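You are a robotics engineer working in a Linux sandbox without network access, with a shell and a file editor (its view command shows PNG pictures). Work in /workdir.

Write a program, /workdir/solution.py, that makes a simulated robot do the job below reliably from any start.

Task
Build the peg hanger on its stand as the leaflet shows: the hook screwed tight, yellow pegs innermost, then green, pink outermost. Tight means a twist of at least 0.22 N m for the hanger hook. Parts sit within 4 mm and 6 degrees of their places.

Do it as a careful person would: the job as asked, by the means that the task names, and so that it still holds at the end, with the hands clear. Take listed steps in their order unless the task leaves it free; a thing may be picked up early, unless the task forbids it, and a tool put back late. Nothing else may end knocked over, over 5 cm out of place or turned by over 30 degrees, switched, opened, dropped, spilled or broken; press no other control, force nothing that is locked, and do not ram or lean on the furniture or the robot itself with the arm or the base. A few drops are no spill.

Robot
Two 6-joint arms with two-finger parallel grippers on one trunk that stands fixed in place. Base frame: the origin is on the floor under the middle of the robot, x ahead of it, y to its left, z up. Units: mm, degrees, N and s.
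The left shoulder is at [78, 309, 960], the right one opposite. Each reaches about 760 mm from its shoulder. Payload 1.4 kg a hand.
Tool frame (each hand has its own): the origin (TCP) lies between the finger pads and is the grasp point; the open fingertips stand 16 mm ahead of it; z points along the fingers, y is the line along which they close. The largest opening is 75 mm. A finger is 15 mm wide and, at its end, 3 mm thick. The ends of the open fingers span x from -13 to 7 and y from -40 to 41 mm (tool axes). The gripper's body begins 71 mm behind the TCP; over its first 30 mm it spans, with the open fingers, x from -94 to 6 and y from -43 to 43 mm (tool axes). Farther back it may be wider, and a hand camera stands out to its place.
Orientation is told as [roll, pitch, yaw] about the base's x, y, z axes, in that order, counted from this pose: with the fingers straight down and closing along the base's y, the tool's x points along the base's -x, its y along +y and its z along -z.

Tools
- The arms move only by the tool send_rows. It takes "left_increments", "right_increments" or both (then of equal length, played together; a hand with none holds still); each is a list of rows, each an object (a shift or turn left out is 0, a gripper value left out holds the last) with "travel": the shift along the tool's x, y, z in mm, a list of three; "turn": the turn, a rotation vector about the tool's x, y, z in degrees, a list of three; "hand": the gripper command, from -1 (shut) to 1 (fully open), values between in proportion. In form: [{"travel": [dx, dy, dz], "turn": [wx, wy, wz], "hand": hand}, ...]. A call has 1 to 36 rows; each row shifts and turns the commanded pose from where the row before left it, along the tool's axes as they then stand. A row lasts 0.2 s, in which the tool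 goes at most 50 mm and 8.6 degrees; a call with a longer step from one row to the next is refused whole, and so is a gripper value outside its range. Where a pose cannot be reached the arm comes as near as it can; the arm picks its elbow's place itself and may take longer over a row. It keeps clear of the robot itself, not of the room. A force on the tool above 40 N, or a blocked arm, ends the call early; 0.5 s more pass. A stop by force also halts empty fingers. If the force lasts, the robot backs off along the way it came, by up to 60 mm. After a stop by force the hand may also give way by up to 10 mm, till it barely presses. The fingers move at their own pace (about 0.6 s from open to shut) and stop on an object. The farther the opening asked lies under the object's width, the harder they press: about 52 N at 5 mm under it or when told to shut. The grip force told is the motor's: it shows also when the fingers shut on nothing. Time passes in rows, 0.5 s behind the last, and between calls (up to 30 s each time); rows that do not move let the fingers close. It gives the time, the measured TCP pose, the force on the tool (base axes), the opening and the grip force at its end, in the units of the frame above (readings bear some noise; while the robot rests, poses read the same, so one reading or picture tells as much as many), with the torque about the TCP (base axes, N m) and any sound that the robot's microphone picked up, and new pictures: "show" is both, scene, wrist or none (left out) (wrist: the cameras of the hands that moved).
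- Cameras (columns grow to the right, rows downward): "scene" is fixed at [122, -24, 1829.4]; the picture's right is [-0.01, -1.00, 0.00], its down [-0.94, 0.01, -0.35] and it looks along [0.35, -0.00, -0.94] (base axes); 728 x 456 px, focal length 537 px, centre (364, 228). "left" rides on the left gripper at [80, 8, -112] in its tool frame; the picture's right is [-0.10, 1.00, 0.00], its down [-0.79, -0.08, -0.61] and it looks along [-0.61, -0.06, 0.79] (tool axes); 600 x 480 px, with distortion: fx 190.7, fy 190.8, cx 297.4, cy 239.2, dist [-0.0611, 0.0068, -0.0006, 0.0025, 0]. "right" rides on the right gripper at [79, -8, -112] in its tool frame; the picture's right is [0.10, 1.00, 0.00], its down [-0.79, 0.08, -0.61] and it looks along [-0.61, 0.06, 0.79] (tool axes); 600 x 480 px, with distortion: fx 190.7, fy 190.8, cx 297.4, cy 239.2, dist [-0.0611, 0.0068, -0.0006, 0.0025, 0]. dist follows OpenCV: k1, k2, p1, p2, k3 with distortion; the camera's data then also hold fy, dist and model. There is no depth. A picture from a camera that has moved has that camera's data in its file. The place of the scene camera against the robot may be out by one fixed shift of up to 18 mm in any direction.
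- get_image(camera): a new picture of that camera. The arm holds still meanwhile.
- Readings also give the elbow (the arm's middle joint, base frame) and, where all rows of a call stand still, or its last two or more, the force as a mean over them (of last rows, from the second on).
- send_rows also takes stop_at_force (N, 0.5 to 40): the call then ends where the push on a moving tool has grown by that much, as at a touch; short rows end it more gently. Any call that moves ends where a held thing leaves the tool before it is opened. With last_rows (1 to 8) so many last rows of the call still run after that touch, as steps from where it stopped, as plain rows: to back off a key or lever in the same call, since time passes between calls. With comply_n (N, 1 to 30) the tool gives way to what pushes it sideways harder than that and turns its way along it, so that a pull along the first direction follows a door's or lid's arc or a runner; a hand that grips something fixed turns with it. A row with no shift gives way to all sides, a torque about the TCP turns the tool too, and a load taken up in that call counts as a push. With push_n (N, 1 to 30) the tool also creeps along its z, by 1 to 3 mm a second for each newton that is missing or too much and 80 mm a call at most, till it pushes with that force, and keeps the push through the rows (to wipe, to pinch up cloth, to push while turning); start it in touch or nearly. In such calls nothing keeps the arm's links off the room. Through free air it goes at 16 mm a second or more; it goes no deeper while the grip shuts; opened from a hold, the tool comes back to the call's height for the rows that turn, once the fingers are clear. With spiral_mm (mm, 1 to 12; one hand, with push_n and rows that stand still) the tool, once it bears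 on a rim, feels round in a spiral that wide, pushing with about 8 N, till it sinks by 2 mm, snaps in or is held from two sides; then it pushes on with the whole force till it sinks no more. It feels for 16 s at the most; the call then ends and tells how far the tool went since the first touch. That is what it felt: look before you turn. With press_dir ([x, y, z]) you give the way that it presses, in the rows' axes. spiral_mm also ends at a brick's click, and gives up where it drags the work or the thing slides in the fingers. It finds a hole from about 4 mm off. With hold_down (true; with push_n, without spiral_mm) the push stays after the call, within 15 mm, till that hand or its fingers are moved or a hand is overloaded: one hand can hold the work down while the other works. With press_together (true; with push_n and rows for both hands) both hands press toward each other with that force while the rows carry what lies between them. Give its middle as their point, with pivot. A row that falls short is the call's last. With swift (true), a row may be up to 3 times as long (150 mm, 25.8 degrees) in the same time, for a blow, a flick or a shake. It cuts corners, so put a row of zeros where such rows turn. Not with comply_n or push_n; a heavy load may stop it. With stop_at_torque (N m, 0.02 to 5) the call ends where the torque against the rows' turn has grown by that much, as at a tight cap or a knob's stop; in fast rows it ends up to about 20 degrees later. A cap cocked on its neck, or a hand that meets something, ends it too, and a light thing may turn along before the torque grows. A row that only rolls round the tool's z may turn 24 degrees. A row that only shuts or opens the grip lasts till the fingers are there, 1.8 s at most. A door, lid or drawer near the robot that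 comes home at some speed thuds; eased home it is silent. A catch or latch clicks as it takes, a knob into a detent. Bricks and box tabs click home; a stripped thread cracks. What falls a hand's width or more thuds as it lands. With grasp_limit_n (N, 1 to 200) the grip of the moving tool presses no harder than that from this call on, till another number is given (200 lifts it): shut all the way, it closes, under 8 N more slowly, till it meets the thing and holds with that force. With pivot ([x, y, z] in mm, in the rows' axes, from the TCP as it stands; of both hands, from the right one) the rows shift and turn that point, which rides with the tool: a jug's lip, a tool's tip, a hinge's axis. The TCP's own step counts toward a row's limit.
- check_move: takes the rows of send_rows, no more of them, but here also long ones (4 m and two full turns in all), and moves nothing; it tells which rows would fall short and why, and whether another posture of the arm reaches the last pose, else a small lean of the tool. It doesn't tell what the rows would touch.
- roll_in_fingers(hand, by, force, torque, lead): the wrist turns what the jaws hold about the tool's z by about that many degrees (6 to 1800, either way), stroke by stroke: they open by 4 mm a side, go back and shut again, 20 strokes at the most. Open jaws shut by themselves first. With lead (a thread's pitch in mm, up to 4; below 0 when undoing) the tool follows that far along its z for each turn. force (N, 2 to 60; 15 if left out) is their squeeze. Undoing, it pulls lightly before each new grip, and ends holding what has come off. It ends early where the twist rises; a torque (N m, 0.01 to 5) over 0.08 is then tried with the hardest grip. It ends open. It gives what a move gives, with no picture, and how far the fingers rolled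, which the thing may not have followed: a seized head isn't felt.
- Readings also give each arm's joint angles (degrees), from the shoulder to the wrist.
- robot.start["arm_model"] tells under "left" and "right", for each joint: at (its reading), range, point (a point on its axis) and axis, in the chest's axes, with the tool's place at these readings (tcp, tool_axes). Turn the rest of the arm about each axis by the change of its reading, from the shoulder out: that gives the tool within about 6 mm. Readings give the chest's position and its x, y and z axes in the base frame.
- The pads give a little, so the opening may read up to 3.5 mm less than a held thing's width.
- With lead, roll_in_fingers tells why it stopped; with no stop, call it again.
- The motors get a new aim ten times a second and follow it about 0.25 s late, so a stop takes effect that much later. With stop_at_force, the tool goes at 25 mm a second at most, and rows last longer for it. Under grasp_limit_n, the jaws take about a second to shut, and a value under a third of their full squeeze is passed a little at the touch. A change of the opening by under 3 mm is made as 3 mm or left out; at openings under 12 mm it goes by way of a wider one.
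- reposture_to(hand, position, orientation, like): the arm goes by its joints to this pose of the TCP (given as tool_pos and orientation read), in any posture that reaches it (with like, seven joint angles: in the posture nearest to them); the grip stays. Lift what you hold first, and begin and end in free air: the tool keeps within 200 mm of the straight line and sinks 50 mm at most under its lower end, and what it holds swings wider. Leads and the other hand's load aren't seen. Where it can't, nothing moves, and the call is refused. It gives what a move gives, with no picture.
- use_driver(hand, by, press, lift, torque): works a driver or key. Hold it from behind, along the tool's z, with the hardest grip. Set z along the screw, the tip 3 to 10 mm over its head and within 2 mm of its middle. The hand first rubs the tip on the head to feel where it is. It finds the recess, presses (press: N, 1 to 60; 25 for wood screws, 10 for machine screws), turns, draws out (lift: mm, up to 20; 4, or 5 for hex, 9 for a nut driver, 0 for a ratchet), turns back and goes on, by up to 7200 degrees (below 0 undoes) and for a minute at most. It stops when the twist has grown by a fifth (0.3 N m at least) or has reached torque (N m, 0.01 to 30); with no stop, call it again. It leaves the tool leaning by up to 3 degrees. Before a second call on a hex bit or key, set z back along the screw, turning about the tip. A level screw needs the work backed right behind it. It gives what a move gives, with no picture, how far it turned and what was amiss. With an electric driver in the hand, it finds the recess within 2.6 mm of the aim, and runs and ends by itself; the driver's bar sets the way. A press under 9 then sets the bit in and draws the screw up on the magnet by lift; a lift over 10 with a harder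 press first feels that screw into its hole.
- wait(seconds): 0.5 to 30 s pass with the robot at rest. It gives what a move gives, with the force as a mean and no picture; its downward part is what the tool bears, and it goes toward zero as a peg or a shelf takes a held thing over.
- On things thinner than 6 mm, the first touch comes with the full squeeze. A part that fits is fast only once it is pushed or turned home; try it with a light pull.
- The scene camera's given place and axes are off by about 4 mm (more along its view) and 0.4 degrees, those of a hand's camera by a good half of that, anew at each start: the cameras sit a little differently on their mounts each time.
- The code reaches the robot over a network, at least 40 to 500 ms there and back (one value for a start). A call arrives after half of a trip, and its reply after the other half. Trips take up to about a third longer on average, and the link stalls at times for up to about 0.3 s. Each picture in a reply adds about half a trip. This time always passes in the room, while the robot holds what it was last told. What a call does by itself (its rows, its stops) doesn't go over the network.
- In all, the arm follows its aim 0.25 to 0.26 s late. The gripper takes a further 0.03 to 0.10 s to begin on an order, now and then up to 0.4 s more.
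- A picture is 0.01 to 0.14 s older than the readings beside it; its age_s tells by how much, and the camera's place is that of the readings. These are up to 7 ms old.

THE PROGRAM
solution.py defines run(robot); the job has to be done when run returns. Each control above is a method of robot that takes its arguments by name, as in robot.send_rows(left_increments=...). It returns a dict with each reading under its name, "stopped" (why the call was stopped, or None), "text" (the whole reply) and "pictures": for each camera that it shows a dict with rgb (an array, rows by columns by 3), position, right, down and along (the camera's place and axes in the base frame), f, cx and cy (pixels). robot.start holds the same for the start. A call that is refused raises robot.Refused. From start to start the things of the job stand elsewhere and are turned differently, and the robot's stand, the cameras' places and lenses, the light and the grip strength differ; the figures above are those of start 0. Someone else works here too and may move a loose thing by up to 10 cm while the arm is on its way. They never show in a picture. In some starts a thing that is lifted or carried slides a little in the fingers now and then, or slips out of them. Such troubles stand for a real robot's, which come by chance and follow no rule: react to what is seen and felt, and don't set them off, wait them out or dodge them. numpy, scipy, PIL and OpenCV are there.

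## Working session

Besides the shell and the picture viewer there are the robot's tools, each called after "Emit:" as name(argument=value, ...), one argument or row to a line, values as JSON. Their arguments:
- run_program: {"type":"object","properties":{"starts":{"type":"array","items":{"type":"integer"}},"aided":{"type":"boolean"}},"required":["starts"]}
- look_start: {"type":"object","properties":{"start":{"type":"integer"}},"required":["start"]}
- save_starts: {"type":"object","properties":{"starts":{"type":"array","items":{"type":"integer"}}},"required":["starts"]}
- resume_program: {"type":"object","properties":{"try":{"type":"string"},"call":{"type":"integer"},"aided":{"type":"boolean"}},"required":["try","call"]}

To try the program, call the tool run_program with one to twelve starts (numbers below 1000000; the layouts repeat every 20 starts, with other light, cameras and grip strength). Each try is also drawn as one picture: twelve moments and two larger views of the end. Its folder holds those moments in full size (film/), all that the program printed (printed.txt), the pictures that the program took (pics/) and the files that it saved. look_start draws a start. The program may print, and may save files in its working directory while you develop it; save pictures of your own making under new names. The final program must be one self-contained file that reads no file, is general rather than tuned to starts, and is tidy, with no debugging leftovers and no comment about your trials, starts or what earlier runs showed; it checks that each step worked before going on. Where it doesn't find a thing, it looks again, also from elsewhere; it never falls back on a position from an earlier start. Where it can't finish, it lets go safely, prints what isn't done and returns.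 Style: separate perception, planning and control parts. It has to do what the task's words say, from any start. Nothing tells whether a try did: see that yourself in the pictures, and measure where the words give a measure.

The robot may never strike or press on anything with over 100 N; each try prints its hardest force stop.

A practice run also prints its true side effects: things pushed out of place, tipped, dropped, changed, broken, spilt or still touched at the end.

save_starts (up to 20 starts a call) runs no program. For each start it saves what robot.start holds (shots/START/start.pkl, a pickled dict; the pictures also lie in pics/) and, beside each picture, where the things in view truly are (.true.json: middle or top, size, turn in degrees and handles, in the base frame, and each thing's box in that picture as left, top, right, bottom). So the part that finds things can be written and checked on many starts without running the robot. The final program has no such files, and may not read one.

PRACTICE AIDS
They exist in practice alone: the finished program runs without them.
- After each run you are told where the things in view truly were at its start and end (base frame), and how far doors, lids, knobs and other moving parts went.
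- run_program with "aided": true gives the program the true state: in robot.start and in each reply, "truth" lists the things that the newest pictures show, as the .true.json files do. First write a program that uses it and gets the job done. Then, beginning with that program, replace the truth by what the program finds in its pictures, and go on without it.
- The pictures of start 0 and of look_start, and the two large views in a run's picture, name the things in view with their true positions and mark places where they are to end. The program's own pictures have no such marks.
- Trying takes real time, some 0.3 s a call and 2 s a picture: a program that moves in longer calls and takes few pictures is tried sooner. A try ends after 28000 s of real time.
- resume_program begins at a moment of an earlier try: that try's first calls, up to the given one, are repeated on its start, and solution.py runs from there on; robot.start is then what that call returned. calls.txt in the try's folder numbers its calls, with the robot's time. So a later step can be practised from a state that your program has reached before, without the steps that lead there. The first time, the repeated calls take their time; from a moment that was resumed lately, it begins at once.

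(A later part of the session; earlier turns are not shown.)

```bash
cd /workdir; wc -l src/*.py; cat src/a_geometry.py src/b_parts.py
```

```text
  303 src/a_geometry.py
  123 src/b_parts.py
  294 src/c_perception.py
  343 src/d_world.py
  313 src/e_planning.py
  164 src/f_control.py
  516 src/g_job.py
 2056 total
"""Builds the peg hanger on its stand: hub, four arms, hook, then the pegs by colour.

Lengths are in mm and angles in degrees.  A pose is a 4 x 4 matrix.  A twist is a shift
and a rotation vector, both along the outer frame's axes and about the body's own origin.
"""
import collections
import functools
import itertools
from dataclasses import dataclass, field

import cv2
import numpy as np
from scipy.spatial import ConvexHull, cKDTree
from scipy.spatial.transform import Rotation

# ======================================================================================
# Geometry
# ======================================================================================

X, Y, Z = np.eye(3)
RAD = np.pi / 180


def rot(vector):
    return Rotation.from_rotvec(np.asarray(vector, float) * RAD).as_matrix()


def pose(rotation=np.eye(3), position=(0, 0, 0)):
    matrix = np.eye(4)
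    matrix[:3, :3], matrix[:3, 3] = rotation, position
    return matrix


def at(x=0.0, y=0.0, z=0.0, yaw=0.0):
    return pose(rot(yaw * Z), (x, y, z))


def inverse(matrix):
    return pose(matrix[:3, :3].T, -matrix[:3, :3].T @ matrix[:3, 3])


def apply(matrix, points):
    return points @ matrix[:3, :3].T + matrix[:3, 3]


def nudge(matrix, twist):
    return pose(rot(twist[3:]) @ matrix[:3, :3], matrix[:3, 3] + twist[:3])


def shifted(matrix, shift):
    return pose(matrix[:3, :3], matrix[:3, 3] + shift)


def between(start, end):
    """The twist that takes start to end."""
    turn = Rotation.from_matrix(end[:3, :3] @ start[:3, :3].T).as_rotvec() / RAD
    return np.r_[end[:3, 3] - start[:3, 3], turn]


def carried(offset):
    """Maps a body's twist to the twist of a point fixed to it at this offset."""
    matrix = np.eye(6)
    matrix[:3, 3:] = np.cross(np.eye(3), offset).T * RAD
    return matrix


def turned(matrix):
    """Maps a twist along a frame's own axes to the outer axes."""
    return np.kron(np.eye(2), matrix[:3, :3])


def norm(vectors):
    return np.linalg.norm(vectors, axis=-1)


def unit(vectors):
    return vectors / np.maximum(norm(vectors), 1e-9)[..., None]


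def facing(direction, position=(0, 0, 0)):
    """A pose whose z axis is the given direction."""
    z = unit(np.asarray(direction, float))
    x = unit(np.cross(Y if abs(z[1]) < 0.9 else X, z))
    return pose(np.c_[x, np.cross(z, x), z], position)


def nearest_rotation(matrix):
    u, _, vt = np.linalg.svd(matrix)
    return u @ vt


def yaw_of(matrix):
    return np.arctan2(matrix[1, 0] - matrix[0, 1], matrix[0, 0] + matrix[1, 1]) / RAD


def swung(matrix, centre, angle):
    """The pose turned about an upright axis."""
    return at(*centre, angle) @ at(*-centre) @ matrix


def lean(matrix):
    """Degrees between a pose's z axis and the vertical."""
    return np.arccos(np.clip(matrix[2, 2], -1, 1)) / RAD


def dashes(start, end, step):
    """Points and tangents spread along a line."""
    count = max(1, int(norm(end - start) / step))
    points = start + np.outer(np.arange(1, count + 1) / (count + 1), end - start)
    return points, np.tile(unit(end - start), (count, 1))


class Solid:
    """A convex solid: what lies behind all its planes, less its holes."""

    def __init__(self, corners, holes=()):
        self.corners, self.holes = np.asarray(corners, float), holes
        self.hull = ConvexHull(self.corners)
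        self.planes = np.unique(self.hull.equations.round(5), axis=0)

    def distance(self, points):
        return (points @ self.planes[:, :3].T + self.planes[:, 3]).max(-1)

    def span(self, eye, rays, grow):
        """Where along each ray it enters and leaves the solid."""
        slope = rays @ self.planes[:, :3].T
        slope[np.abs(slope) < 1e-9] = 1e-9
        reach = (grow - self.planes[:, :3] @ eye - self.planes[:, 3]) / slope
        return np.where(slope < 0, reach, -1e9).max(1), np.where(slope > 0, reach, 1e9).min(1)

    def hides(self, eye, rays, grow):
        enter, leave = self.span(eye, rays, grow)
        enter, leave = np.maximum(enter, 0), np.minimum(leave, 1)
        hidden = leave > enter
        for hole in self.holes if hidden.any() else ():
            start, end = hole.span(eye, rays, 0.05 - grow)
            hidden &= (start > enter) | (end < leave)
        return hidden

    def creases(self, step):
        hull = self.hull
        for facet, neighbours in enumerate(hull.neighbors):
            for corner, other in enumerate(neighbours):
                if other > facet and hull.equations[facet, :3] @ hull.equations[other, :3] < 0.9:
                    yield dashes(*self.corners[np.delete(hull.simplices[facet], corner)], step)

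    def flanks(self, eye, step):
        return []


class Cylinder(Solid):
    def __init__(self, radius, bottom, top, frame=np.eye(4), holes=()):
        self.radius, self.ends, self.frame, self.holes = radius, (bottom, top), frame, holes
        self.origin, self.axis = frame[:3, 3], frame[:3, 2]
        level = self.axis @ self.origin
        self.planes = np.array([[*self.axis, -top - level], [*-self.axis, bottom + level]])
        self.corners = np.vstack([points for points, _ in self.creases(radius / 3)])

    def across(self, vectors):
        return vectors - (vectors @ self.axis)[..., None] * self.axis

    def distance(self, points):
        return np.maximum(super().distance(points), norm(self.across(points - self.origin)) - self.radius)

    def span(self, eye, rays, grow):
        enter, leave = super().span(eye, rays, grow)
        eye, rays = self.across(eye - self.origin), self.across(rays)
        a, b = (rays ** 2).sum(1) + 1e-12, rays @ eye
        root = np.sqrt(np.maximum(b * b - a * (eye @ eye - (self.radius + grow) ** 2), 0))
        return np.maximum(enter, (-b - root) / a), np.minimum(leave, (-b + root) / a)

    def creases(self, step):
        count = max(12, int(2 * np.pi * self.radius / step))
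        angle = (np.arange(count) + 0.5) * 2 * np.pi / count
        outward = np.c_[np.cos(angle), np.sin(angle), np.zeros(count)]
        for z in self.ends:
            yield apply(self.frame, self.radius * outward + z * Z), np.cross(Z, outward) @ self.frame[:3, :3].T

    def flanks(self, eye, step):
        """The two lines along which the eye grazes the cylinder."""
        toward = self.across(eye - self.origin)
        angle = np.arccos(min(1, self.radius / (norm(toward) + 1e-9))) / RAD
        feet = self.origin + self.radius * rot(np.outer((-angle, angle), self.axis)) @ unit(toward)
        return [dashes(*(foot + z * self.axis for z in self.ends), step) for foot in feet]


def box(xs, ys, zs, frame=np.eye(4), holes=()):
    return Solid(apply(frame, np.array(list(itertools.product(xs, ys, zs)), float)), holes)


def both(half):
    return -half, half


class Body:
    """A union of solids, with its edges and clouds of points on and within it."""

    def __init__(self, solids, step=2.5):
        self.solids, self.step = solids, step
        self.corners = np.vstack([solid.corners for solid in solids])
        self.centre = (self.corners.min(0) + self.corners.max(0)) / 2
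        self.radius = norm(self.corners - self.centre).max()

    def distance(self, points):
        """Roughly how far each point lies outside; holes count as filled."""
        return np.min([solid.distance(points) for solid in self.solids], axis=0)

    def depth(self, points):
        return np.max([np.min([-solid.distance(points)] + [hole.distance(points) for hole in solid.holes], axis=0)
                       for solid in self.solids], axis=0)

    def hides(self, eye, points, grow):
        return np.any([solid.hides(eye, points - eye, grow) for solid in self.solids], axis=0)

    def sample(self):
        """Keeps those creases of the solids that are still creases of their union."""
        lines = [line for solid in self.solids for piece in (solid, *solid.holes) for line in piece.creases(self.step)]
        points, tangents = map(np.vstack, zip(*lines))
        u = unit(np.cross(tangents, (0.31, 0.53, 0.79)))
        angles = np.arange(24) * np.pi / 12
        filled = np.mean([self.depth(points + 0.3 * (np.cos(a) * u + np.sin(a) * np.cross(tangents, u))) > 0
                          for a in angles], axis=0)
        sharp = np.abs(np.abs(filled - 0.5) - 0.28) < 0.2
        self.edge_points, self.edge_tangents = points[sharp], tangents[sharp]
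        grid = []
        for solid in self.solids:
            axes = [np.linspace(low + 0.01, high - 0.01, int((high - low) / (2 * self.step)) + 3)
                    for low, high in zip(solid.corners.min(0), solid.corners.max(0))]
            grid.append(np.stack(np.meshgrid(*axes), -1).reshape(-1, 3))
        grid = np.vstack(grid)
        depth = self.depth(grid)
        self.cloud = np.vstack([self.edge_points, grid[(depth > 0) & (depth < 1.5 * self.step)]])
        self.core = np.random.default_rng(0).permutation(grid[depth > 0.8])[:60]
        return self

    def outline(self, eye):
        lines = [line for solid in self.solids for line in solid.flanks(eye, self.step)]
        return map(np.vstack, zip((self.edge_points, self.edge_tangents), *lines))


class Linkage:
    """Kinematics of one arm: a swivel, three parallel hinges and a two-axis wrist."""
    JOINTS = [0, 1, 3, 4, 5, 6]
    SQUARE = np.array([0.0, 0, 90, 0, 90, 0])
    STRAIGHT_ELBOW = 28.0

    def __init__(self, model, chest):
        self.limits = np.array(model["range"], float)[self.JOINTS]
        self.limits[2, 0] = self.STRAIGHT_ELBOW
        self.zero = np.array(model["at"])[self.JOINTS]
        self.points = np.array(model["point"])[self.JOINTS] + chest
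        self.axes = unit(np.array(model["axis"])[self.JOINTS])
        self.tool = pose(nearest_rotation(np.array(model["tool_axes"]).T), np.array(model["tcp"]) + chest)
        tool, self.points, axes = self.chain(self.SQUARE)
        self.zero, self.axes, self.tool = self.SQUARE, axes.round(), pose(tool[:3, :3].round(), tool[:3, 3])
        self.points[:, 1] = self.tool[1, 3] = self.points[:, 1].mean()
        self.points[4, 2] = self.points[5, 2] = self.points[3, 2]
        self.points[2, 0] = self.points[1, 0]
        self.base = self.points[0]
        self.signs = (self.axes * [-Z, Y, Y, Y, Z, -X]).sum(1)

    def chain(self, joints):
        """The tool's pose, and a point on and the direction of each joint's axis."""
        motion, points, axes = np.eye(4), [], []
        for point, axis, turn in zip(self.points, self.axes, rot(self.axes * (joints - self.zero)[:, None])):
            points.append(apply(motion, point))
            axes.append(motion[:3, :3] @ axis)
            motion = motion @ pose(turn, point - turn @ point)
        return motion @ self.tool, np.array(points), np.array(axes)

    def forward(self, joints):
        return self.chain(joints)[0]

    def jacobian(self, joints):
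        tool, points, axes = self.chain(joints)
        return np.vstack([np.cross(axes, tool[:3, 3] - points).T * RAD, axes.T])

    def backward(self, tools):
        """Joint angles for one pose or many; beyond reach, the elbow's angle runs on below straight."""
        base, shoulder, elbow, hinge, wrist, _ = self.points
        rotation = tools[..., :3, :3] @ self.tool[:3, :3].T
        centre = tools[..., :3, 3] + rotation @ (wrist - self.tool[:3, 3]) - base
        swivel = np.arctan2(centre[..., 1], centre[..., 0])
        cos, sin = np.cos(swivel)[..., None], np.sin(swivel)[..., None]
        radial = cos * rotation[..., 0, :] + sin * rotation[..., 1, :]
        sideways = cos * rotation[..., 1, :] - sin * rotation[..., 0, :]
        pitch = np.arctan2(-rotation[..., 2, 0], radial[..., 0])
        link = wrist[0] - hinge[0]
        out = norm(centre[..., :2]) - link * np.cos(pitch) - (shoulder - base)[0]
        up = centre[..., 2] + link * np.sin(pitch) - (shoulder - base)[2]
        upper, fore = norm(elbow - shoulder), norm(hinge - elbow)
        cosine = (out ** 2 + up ** 2 - upper ** 2 - fore ** 2) / (2 * upper * fore)
        bend = np.arccos(np.clip(cosine, -1, 1))
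        raised = np.arctan2(out, up) - np.arctan2(fore * np.sin(bend), upper + fore * np.cos(bend))
        folded = bend + np.arcsin((hinge - elbow)[2] / fore) - np.maximum(cosine - 1, 0)
        angles = np.stack([-swivel, raised, folded, (pitch - raised - folded + 1.5 * np.pi) % (2 * np.pi) - np.pi,
                           np.arccos(np.clip(-sideways[..., 0], -1, 1)),
                           np.arctan2(sideways[..., 2], sideways[..., 1])], -1) / RAD
        return self.SQUARE + self.signs * (angles - self.SQUARE)

    def room(self, joints):
        """Degrees left to the nearest joint limit."""
        return np.minimum(joints - self.limits[:, 0], self.limits[:, 1] - joints).min(-1)


# ======================================================================================
# Shapes of the things and of the robot
# ======================================================================================

TABLE = 740.0
TABLE_AREA = np.array([[320.0, -560.0], [900.0, 560.0]])
POST_TOP, TENON_TOP = 85.5, 98.4
HUB_TOP, STUD_TOP = 27.7, 51.5
SOCKET = 17.5
ARM_THICK, TONGUE, TONGUE_END = 9.2, -70.5, -29.0
RINGS = (-20.0, 20.0, 60.0)
RAIL_TOP, RACK_TOP = 26.8, 90.0
PEG_HEAD, PEG_HANDLES, PEG_LENGTH = 13.2, 38.0, 92.0
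HOOK_EYE, HOOK_HOME, THREAD_PITCH = 52.5, HUB_TOP + ARM_THICK, 2.5
RACK_HOLES = [(x, y) for x in (-50, 0, 50) for y in (-69, -23, 23, 69)]
PEG_COLOURS = ("yellow", "green", "pink")
ON_RAILS = at(z=RAIL_TOP + ARM_THICK)


@dataclass(eq=False)
class Part:
    """A kind of thing: its shape, by how many equal steps it can be turned, and how it may lie."""
    name: str
    body: Body
    symmetry: int
    rests: list = field(default_factory=lambda: [np.eye(4)])


def lying(body, *downs):
    """The poses in which a body lies on the table with about these of its directions downward."""
    planes = ConvexHull(body.corners).equations
    centre = body.core.mean(0)
    feet = centre - (planes[:, :3] @ centre + planes[:, 3])[:, None] * planes[:, :3]
    stable = planes[(feet @ planes[:, :3].T + planes[:, 3]).max(1) < 0.3]
    faces = [stable[(stable[:, :3] @ down).argmax()] for down in downs]
    return [pose(Rotation.align_vectors(-Z, face[:3])[0].as_matrix(), -face[3] * Z) for face in faces]


TENON = Part("tenon", Body([box(both(7.85), both(7.85), (POST_TOP - 0.5, TENON_TOP))], 1.5).sample(), 4)


def stand_part():
    return Part("stand", Body([Cylinder(49.6, 0, 11.2), Cylinder(16.2, 11, POST_TOP), *TENON.body.solids]).sample(), 4)


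def hub_part():
    sockets = [box((SOCKET - 4.15, SOCKET + 4.15), both(6.25), (4, HUB_TOP + 1), at(yaw=yaw))
               for yaw in range(0, 360, 90)]
    body = Body([box(both(26), both(26), (0, HUB_TOP), holes=sockets), Cylinder(4.7, HUB_TOP - 1, STUD_TOP)]).sample()
    return Part("hub", body, 4, lying(body, -Z, X, X + 1.2 * Z))


def arm_part():
    flat = (-ARM_THICK, 0)
    rings = [Cylinder(14.9, *flat, at(x), [Cylinder(9.25, -ARM_THICK - 0.1, 0.1, at(x))]) for x in RINGS]
    necks = [box((x + 11, x + 29), both(6.95), flat) for x in RINGS[:2]]
    bar = box((-75, RINGS[0] - 10), both(9.85), flat)
    tongue = box((TONGUE - 3.9, TONGUE + 3.9), both(5.9), (TONGUE_END, -1))
    body = Body(rings + necks + [bar, tongue]).sample()
    return Part("arm", body, 1, lying(body, -Z, Y, -Y, Z))


def hook_part():
    upright = pose(rot(90 * X), (0, 0, HOOK_EYE))
    mouth = Solid([(x, y, z + HOOK_EYE) for x, z in ((0, 0), (-40, -8), (-40, -40), (0, -40)) for y in both(3.85)])
    eye = Cylinder(22, *both(3.75), upright, [Cylinder(15, *both(3.85), upright), mouth])
    body = Body([Cylinder(26, 0, 4.8), Cylinder(14.2, 4, 20), Cylinder(4.3, 19, 33), eye]).sample()
    return Part("hook", body, 1, lying(body, -Z, Y + 0.3 * Z, 0.3 * Z - Y))


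def peg_part():
    jaws = Solid([(x, y, z) for x in both(4.5) for half, z in ((7.7, -PEG_HANDLES), (5, -82), (2.2, -PEG_LENGTH)) for y in both(half)])
    body = Body([Cylinder(11.1, -PEG_HEAD, 0), Cylinder(8.2, -23, -PEG_HEAD + 1), Cylinder(2, -40, -22), jaws]).sample()
    return Part("peg", body, 1, lying(body, X, Y))


def rack_part():
    legs = [box(both(75), (95.4, 104.6), (0, RACK_TOP), at(yaw=yaw)) for yaw in (0, 180)]
    return Part("rack", Body([box(both(75), both(104.6), (RACK_TOP - 8, RACK_TOP))] + legs, 4).sample(), 2)


def rails_part():
    rails = [box((x - 4.8, x + 4.8), both(100), (0, RAIL_TOP)) for x in (-46, 40)]
    ties = [box((-46, 40), (y - 4, y + 4), (0, 8)) for y in both(96)]
    return Part("rails", Body(rails + ties).sample(), 1)


def leaflet_part():
    return Part("leaflet", Body([box((0, 298), both(210.5), (-2, 0))], 5).sample(), 1,
                [pose(rot(-56.5 * Y), (0, 0, 3))])


STAND, HUB, ARM, HOOK, PEG = stand_part(), hub_part(), arm_part(), hook_part(), peg_part()
RACK, RAILS, LEAFLET = rack_part(), rails_part(), leaflet_part()

FINGER_TIP = ((6, 16, 3), (-7, 16, 3), (-17, 4, 5), (-35, -18, 9), (5.5, -18, 10), (5.5, 0, 7))
FINGER_ROOT = ((-35, -18, 9), (5.5, -18, 10), (5.5, -62, 25), (-55, -33, 10), (-55, -62, 25))
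FINGER_HEEL = ((-55, -33, 10), (-95, -47, 6), (-95, -62, 12), (-55, -62, 25))


def finger(side):
    """One finger with its pad in the plane y = 0; each corner is x, z and the thickness there."""
    return Body([Solid([(x, side * y, z) for x, z, thick in piece for y in (0, thick)])
                 for piece in (FINGER_TIP, FINGER_ROOT, FINGER_HEEL)])


FINGERS = {side: finger(side) for side in (-1, 1)}
PALM = Body([box((-94, 6), both(43), (-101, -66)), Cylinder(32, -205, -100, at(-44))])
CAMERA_POD = Body([box((74, 102), both(21), (-136, -106)), box((-20, 80), both(12), (-130, -112))])
UPPER_ARM = Body([Cylinder(48, -30, 300)])
WRIST = Body([Cylinder(48, -45, 85)])


def gripper(opening):
    """The bodies of a gripper, each with its pose in the tool frame."""
    return [(body, at(y=side * opening / 2)) for side, body in FINGERS.items()] + [(PALM, at()), (CAMERA_POD, at())]


def links(points):
    """The bodies of an arm's links, given the points on its joints' axes."""
    return [(body, facing(points[i + 1] - points[i], points[i])) for i, body in ((1, UPPER_ARM), (2, UPPER_ARM), (3, WRIST))]
```

```bash
cd /workdir; cat src/c_perception.py
```

```text
# ======================================================================================
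# Perception
# ======================================================================================

RANDOM = np.random.default_rng(0)
GOOD_FIT = 0.55
RESTING = np.array([1, 1, 0, 0, 0, 1.0])


def spread(shift, turn):
    return np.array([shift] * 3 + [turn] * 3, float)


class View:
    """One picture with its lens, its edges and its colours."""

    def __init__(self, camera, picture):
        self.camera = camera
        self.image = picture["rgb"].astype(np.float32)
        self.size = np.array(self.image.shape[1::-1])
        self.focal = np.array([picture["f"], picture.get("fy", picture["f"])])
        self.middle = np.array([picture["cx"], picture["cy"]]) - 0.5
        self.distortion = np.array(picture.get("dist", np.zeros(5)), float)
        axes = np.array([picture["right"], picture["down"], picture["along"]]).T
        self.told = self.pose = pose(nearest_rotation(axes), picture["position"])
        self.smooth = cv2.GaussianBlur(self.image, (0, 0), 0.9)
        self.edge_distance = self.edge_distances()
        self.colours = self.classify(self.table_colour())

    def project(self, points):
        local = apply(inverse(self.pose), points)
        flat = np.clip(local[..., :2] / np.maximum(local[..., 2:], 1), -2.2, 2.2)
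        x, y = flat[..., 0], flat[..., 1]
        r = x * x + y * y
        k1, k2, p1, p2, k3 = self.distortion
        gain = 1 + r * (k1 + r * (k2 + r * k3))
        bent = [x * gain + 2 * p1 * x * y + p2 * (r + 2 * x * x), y * gain + p1 * (r + 2 * y * y) + 2 * p2 * x * y]
        return np.stack(bent, -1) * self.focal + self.middle

    def shows(self, points):
        local, pixels = apply(inverse(self.pose), points), self.project(points)
        return ((local[..., 2] > 20) & (norm(local[..., :2]) < 2.1 * local[..., 2])
                & (pixels > 5).all(-1) & (pixels < self.size - 6).all(-1))

    def on_level(self, pixels, height):
        """Where the rays through these pixels meet a level plane; those that miss it go far off."""
        lens = np.array([[self.focal[0], 0, self.middle[0]], [0, self.focal[1], self.middle[1]], [0, 0, 1]])
        flat = cv2.undistortPointsIter(pixels.reshape(-1, 1, 2).astype(float), lens, self.distortion, None, None,
                                       (3, 30, 1e-8)).reshape(-1, 2)
        rays = np.c_[flat, np.ones(len(flat))] @ self.pose[:3, :3].T
        return self.pose[:3, 3] + rays * ((height - self.pose[2, 3]) / np.minimum(rays[:, 2], -1e-3))[:, None]

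    def cells(self, points):
        """Row and column of each point."""
        pixels = np.clip(self.project(points) + 0.5, 0, self.size - 1).astype(int)
        return pixels[..., 1], pixels[..., 0]

    def edge_distances(self):
        """For eight directions, how far each pixel is from an edge that faces that way."""
        gx, gy = cv2.Sobel(self.smooth, cv2.CV_32F, 1, 0), cv2.Sobel(self.smooth, cv2.CV_32F, 0, 1)
        channel = (gx * gx + gy * gy).argmax(2)[..., None]
        gx, gy = (np.take_along_axis(g, channel, 2)[..., 0] for g in (gx, gy))
        edges = cv2.Canny(gx.astype(np.int16), gy.astype(np.int16), 22, 40, L2gradient=True) > 0
        angle = np.arctan2(gy, gx)
        return np.stack([cv2.distanceTransform((~edges | (np.abs(np.sin(angle - k * np.pi / 8)) > 0.36)).astype(np.uint8),
                                               cv2.DIST_L2, 3) for k in range(8)])

    def table_colour(self):
        grid = np.stack(np.meshgrid(*np.linspace(*TABLE_AREA, 70).T, [TABLE]), -1).reshape(-1, 3)
        colours = self.smooth[self.cells(grid[self.shows(grid)])]
        red, green, blue = np.log(colours + 4).T
        beige = colours[(np.abs(red - green - 0.12) < 0.14) & (np.abs(blue - green + 0.3) < 0.17) & (green > 4)]
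        return np.median(beige, axis=0) if len(beige) > 20 else np.array([160.0, 142, 110])

    def classify(self, table):
        """Masks of the parts' colours, judged against the table's so that the light drops out."""
        red, green, blue = np.moveaxis(np.log((self.smooth + 4) / (table + 4)), 2, 0)
        reddish, bluish = red - green, blue - green
        return {"blue": (reddish < -0.11) & (bluish > 0.34),
                "pink": (reddish > 0.28) & (bluish > 0.12),
                "green": (reddish < -0.3) & (bluish < 0.05),
                "yellow": (np.abs(reddish - 0.05) < 0.2) & (bluish < -0.45 - np.maximum(reddish - 0.12, 0) * 4),
                "wood": (reddish > 0.15) & (bluish < 0.05) & (bluish > -0.65),
                "white": (np.abs(reddish + 0.03) < 0.11) & (np.abs(bluish - 0.17) < 0.115) & (green > -0.55)}

    def seek_edges(self, pixels, normals, reach):
        """For each pixel, how far along its normal the likeliest edge lies, and whether there is one."""
        steps = np.arange(-reach - 1, reach + 1.01, 0.5)
        line = pixels[:, None] + steps[None, :, None] * normals[:, None]
        along = (normals[:, ::-1] * (1, -1))[:, None]
        profile = sum(cv2.remap(self.image, (line + side * along).astype(np.float32), None, cv2.INTER_CUBIC,
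                                borderMode=cv2.BORDER_REPLICATE) for side in (-0.7, 0, 0.7)) / 3
        slope = norm(profile[:, 2:] - profile[:, :-2]) / np.sqrt(3)
        before, here, after, steps = slope[:, :-2], slope[:, 1:-1], slope[:, 2:], steps[2:-2]
        score = ((here >= before) & (here > after) & (here > 3)) * np.sqrt(here) * np.exp(-0.5 * (steps / (0.6 * reach)) ** 2)
        best = np.arange(len(pixels)), score.argmax(1)
        fine = 0.25 * (before - after)[best] / np.minimum((before - 2 * here + after)[best], -1e-6)
        return steps[best[1]] + fine, score[best] > 0


@dataclass
class Fit:
    """A part's pose in a picture; pull is the twist by which the guess held it back."""
    pose: np.ndarray
    pull: np.ndarray
    covariance: np.ndarray
    quality: float
    seen: float


@dataclass
class Features:
    """What a picture should show of a part, in the part's frame: edges, points within, and points just outside."""
    points: np.ndarray
    normals: np.ndarray
    weights: np.ndarray
    outer: np.ndarray
    core: np.ndarray
    halo: np.ndarray
    seen: float


def octant(normals):
    return np.round(np.arctan2(normals[..., 1], normals[..., 0]) * 8 / np.pi).astype(int) % 8


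class Matcher:
    """Fits one part's shape to one picture, among bodies that may hide it."""

    def __init__(self, view, part, colour, screens, alike=()):
        self.view, self.body, self.mask = view, part.body, view.colours[colour]
        self.eye, self.screens, self.alike = view.pose[:3, 3], screens, alike
        self.shaded = 0.75 if colour == "white" and view.camera != "scene" else 0.5

    def unhidden(self, points, screens=None):
        """Which of these points are in the picture and behind no other body."""
        clear = self.view.shows(points)
        rays = points - self.eye
        for body, place, grow in self.screens if screens is None else screens:
            centre = apply(place, body.centre) - self.eye
            nearest = np.clip(rays @ centre / (rays ** 2).sum(1), 0, 1)[:, None] * rays
            near = np.flatnonzero(clear & (norm(nearest - centre) < body.radius + grow))
            if len(near):
                back = inverse(place)
                clear[near] = ~body.hides(apply(back, self.eye), apply(back, points[near]), grow)
        return clear

    def features(self, place):
        eye = apply(inverse(place), self.eye)
        points, tangents = self.body.outline(eye)
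        front = ~self.body.hides(eye, points, -0.15)
        points, tangents = points[front], tangents[front]
        clear = self.unhidden(apply(place, points))
        points, tangents = points[clear], tangents[clear]
        run = self.view.project(apply(place, points + 0.1 * tangents)) - self.view.project(apply(place, points))
        weights = np.minimum(2, norm(run) * 10 * self.body.step / 3)
        core = self.body.core[self.unhidden(apply(place, self.body.core))]
        aside = unit(np.cross(points - eye, tangents)) * (norm(points - eye) * 3.5 / self.view.focal[0])[:, None]
        beyond = eye + 8 * (np.vstack([points + aside, points - aside]) - eye)
        outside = ~self.body.hides(eye, beyond, 0.7)
        beyond = RANDOM.permutation(beyond[outside])[:100]
        halo = eye + (beyond[self.unhidden(apply(place, beyond), self.alike)] - eye) / 8
        return Features(points, unit(run)[:, ::-1] * (-1, 1), weights, outside.reshape(2, -1).any(0), core, halo, clear.mean())

    def coloured(self, points):
        """The share of these points that show the part's colour."""
        return self.mask[self.view.cells(points)].sum(-1) / max(1, points.shape[-2])

    def search(self, place, covariance, features):
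        """The best-looking pose within the given uncertainty, by repeated sampling."""
        weights = features.weights
        some = RANDOM.choice(len(weights), min(len(weights), 90), replace=False, p=weights / weights.sum())
        direction = octant(features.normals[some])
        root = np.linalg.cholesky(covariance)
        blur = self.blur(place, covariance)
        draws = np.vstack([np.zeros(6), RANDOM.normal(size=(int(np.clip(150 * blur, 200, 2500)), 6))])
        for shrink in (0.4, 0.25, 0.15, 0.1, 0.06, 0.03):
            cap = np.clip(1.5 * blur * shrink, 2.5, 8)
            twists = draws @ root.T
            turns, origins = (rot(twists[:, 3:]) @ place[:3, :3]).transpose(0, 2, 1), place[:3, 3] + twists[:, None, :3]
            gaps = self.view.edge_distance[(direction, *self.view.cells(features.points[some] @ turns + origins))]
            cost = (np.minimum(gaps, cap).mean(1) / cap + 0.004 * (draws ** 2).sum(1)
                    + 0.5 * self.coloured(features.halo[:30] @ turns + origins)
                    - 0.5 * self.coloured(features.core[:24] @ turns + origins))
            best = draws[np.argsort(cost)[:15]]
            draws = np.vstack([best, np.repeat(best, 20, 0) + 1.3 * shrink * RANDOM.normal(size=(300, 6))])
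        return nudge(place, root @ best[0])

    def slopes(self, place, points):
        """Pixels of these points, and how they move with a twist of the part."""
        pixels = self.view.project(apply(place, points))
        moved = [self.view.project(apply(nudge(place, 0.01 * axis), points)) for axis in np.eye(6)]
        return pixels, np.stack([(other - pixels) / 0.01 for other in moved], -1)

    def blur(self, place, covariance):
        """The uncertainty in pixels."""
        slopes = self.slopes(place, self.body.core[:12])[1]
        return np.sqrt(np.einsum("nij,jk,nik->n", slopes, covariance, slopes).mean())

    def fit(self, guess, covariance):
        """The pose near a guess at which the edges agree best; None if too little is in sight."""
        place, features = guess, self.features(guess)
        covariance = covariance + 1e-4 * np.eye(6)
        if features.weights.sum() > 8 and self.blur(guess, covariance) > 1:
            place = self.search(guess, covariance, features)
            features = self.features(place)
        points, normals, weights = features.points, features.normals, features.weights
        if weights.sum() <= 8 or features.seen < 0.2:
            return None
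        stiffness = np.linalg.inv(covariance)
        for reach in (2.5, 2, 1.5, 1.5):
            pixels, slopes = self.slopes(place, points)
            offsets, found = self.view.seek_edges(pixels, normals, reach)
            slopes = np.einsum("ni,nij->nj", normals, slopes)
            step, drift = np.zeros(6), between(guess, place)
            for _ in range(4):
                trust = weights * found / (1 + ((offsets - slopes @ step) / (0.35 * reach)) ** 2) / 0.5 ** 2
                information = slopes.T @ (slopes * trust[:, None])
                step = np.linalg.solve(information + stiffness, slopes.T @ (trust * offsets) - stiffness @ drift)
            place = nudge(place, step)
        on_edge = self.view.edge_distance[(octant(normals), *self.view.cells(apply(place, points)))] < 1.5
        quality = np.average(on_edge & found & (np.abs(offsets - slopes @ step) < 0.9),
                             weights=weights * np.where(features.outer, 1, 0.35))
        if len(features.core) > 3:
            quality *= min(1, self.shaded + self.coloured(apply(place, features.core)))
        if len(features.halo) > 8:
            quality *= min(1, 1.2 - self.coloured(apply(place, features.halo)))
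        information += 1e-3 * np.eye(6)
        drift = between(guess, place)
        unbiased = np.linalg.solve(information, stiffness @ drift)
        return Fit(place, unbiased, np.linalg.inv(information) + self.shape_doubt(place), quality, features.seen)

    def contrast(self, place):
        """How sharply the picture changes across the part's edges if it has this pose."""
        features = self.features(place)
        pixels, aside = self.view.project(apply(place, features.points)), 0.7 * features.normals
        sides = cv2.remap(self.view.smooth, np.float32([pixels + aside, pixels - aside]), None, cv2.INTER_LINEAR)
        return np.average(np.sqrt(norm(sides[0] - sides[1])), weights=features.weights)

    def shape_doubt(self, place):
        """Covariance that stays however many edges agree, as shading and shape shift them all alike."""
        ray = apply(place, self.body.centre) - self.eye
        pixel = norm(ray) / self.view.focal[0]
        sideways, turn = 0.12 + 0.2 * pixel, 0.002 + 0.3 * pixel / self.body.radius
        sigma = np.array([sideways, sideways, sideways + 0.7 * turn * norm(ray)] + [turn / RAD] * 3)
        root = carried(-place[:3, :3] @ self.body.centre) @ turned(facing(ray)) * sigma
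        return root @ root.T

    def hunt(self, rests, yaws, claimed, area, tries):
        """Fits of the part wherever its colour shows on the table outside the claimed bodies, best first."""
        mask = cv2.morphologyEx(self.mask.astype(np.uint8), cv2.MORPH_OPEN, np.ones((2, 2)))
        pixels = np.argwhere(mask)[:, ::-1]
        guesses, scores = [], []
        for rest in rests if len(pixels) else ():
            middle = apply(rest, self.body.core).mean(0)
            spots = self.view.on_level(RANDOM.permutation(pixels)[:20000], TABLE + middle[2])
            spots = spots[((spots[:, :2] > area[0]) & (spots[:, :2] < area[1])).all(1)]
            spots = spots[np.unique((spots[:, :2] // (self.body.radius / 9)), axis=0, return_index=True)[1]]
            spots = spots[self.unhidden(spots) & self.unhidden(2 * spots - self.eye, claimed)]
            spots = RANDOM.permutation(spots)[:500]
            for yaw in yaws if len(spots) else ():
                base = at(yaw=yaw) @ shifted(rest, -middle)
                scores.append(self.rough_scores(base, spots))
                guesses += [(base, spot) for spot in spots]
        fits, tried = [], []
        for index in np.argsort(-np.concatenate(scores))[:3000] if scores else ():
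            guess = shifted(*guesses[index])
            marks = apply(guess, self.body.core[:8])
            if all(norm(marks - other).mean() > 0.35 * self.body.radius for other in tried):
                tried.append(marks)
                fits.append(self.fit(guess, self.leeway(guess)))
                if len(tried) == tries:
                    break
        return sorted(filter(None, fits), key=lambda fit: -fit.quality * min(1, 0.5 + fit.seen))

    def leeway(self, guess):
        """Covariance of a guess that comes from a hunt."""
        scatter = RESTING * spread(self.body.radius / 9 + 2, 7) + spread(0.012 * norm(guess[:3, 3] - self.eye), 1)
        return np.diag(scatter ** 2)

    def rough_scores(self, base, spots):
        """How well colour and edges agree if the part, turned as base, lay at each of these spots."""
        eye = apply(inverse(shifted(base, np.median(spots, axis=0))), self.eye)
        points, tangents = self.body.outline(eye)
        some = RANDOM.permutation(len(points))[:140]
        some = some[~self.body.hides(eye, points[some], -0.15)]
        points = apply(base, points[some]) + spots[:, None]
        run = self.view.project(points + tangents[some] @ base[:3, :3].T) - self.view.project(points)
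        direction = octant(run[..., ::-1] * (-1, 1))
        cap = np.maximum(3, self.view.focal[0] * self.body.radius / 6 / norm(spots - self.eye))[:, None]
        gaps = np.minimum(self.view.edge_distance[(direction, *self.view.cells(points))] / cap, 1).mean(1)
        return self.coloured(apply(base, self.body.core) + spots[:, None]) - gaps
```

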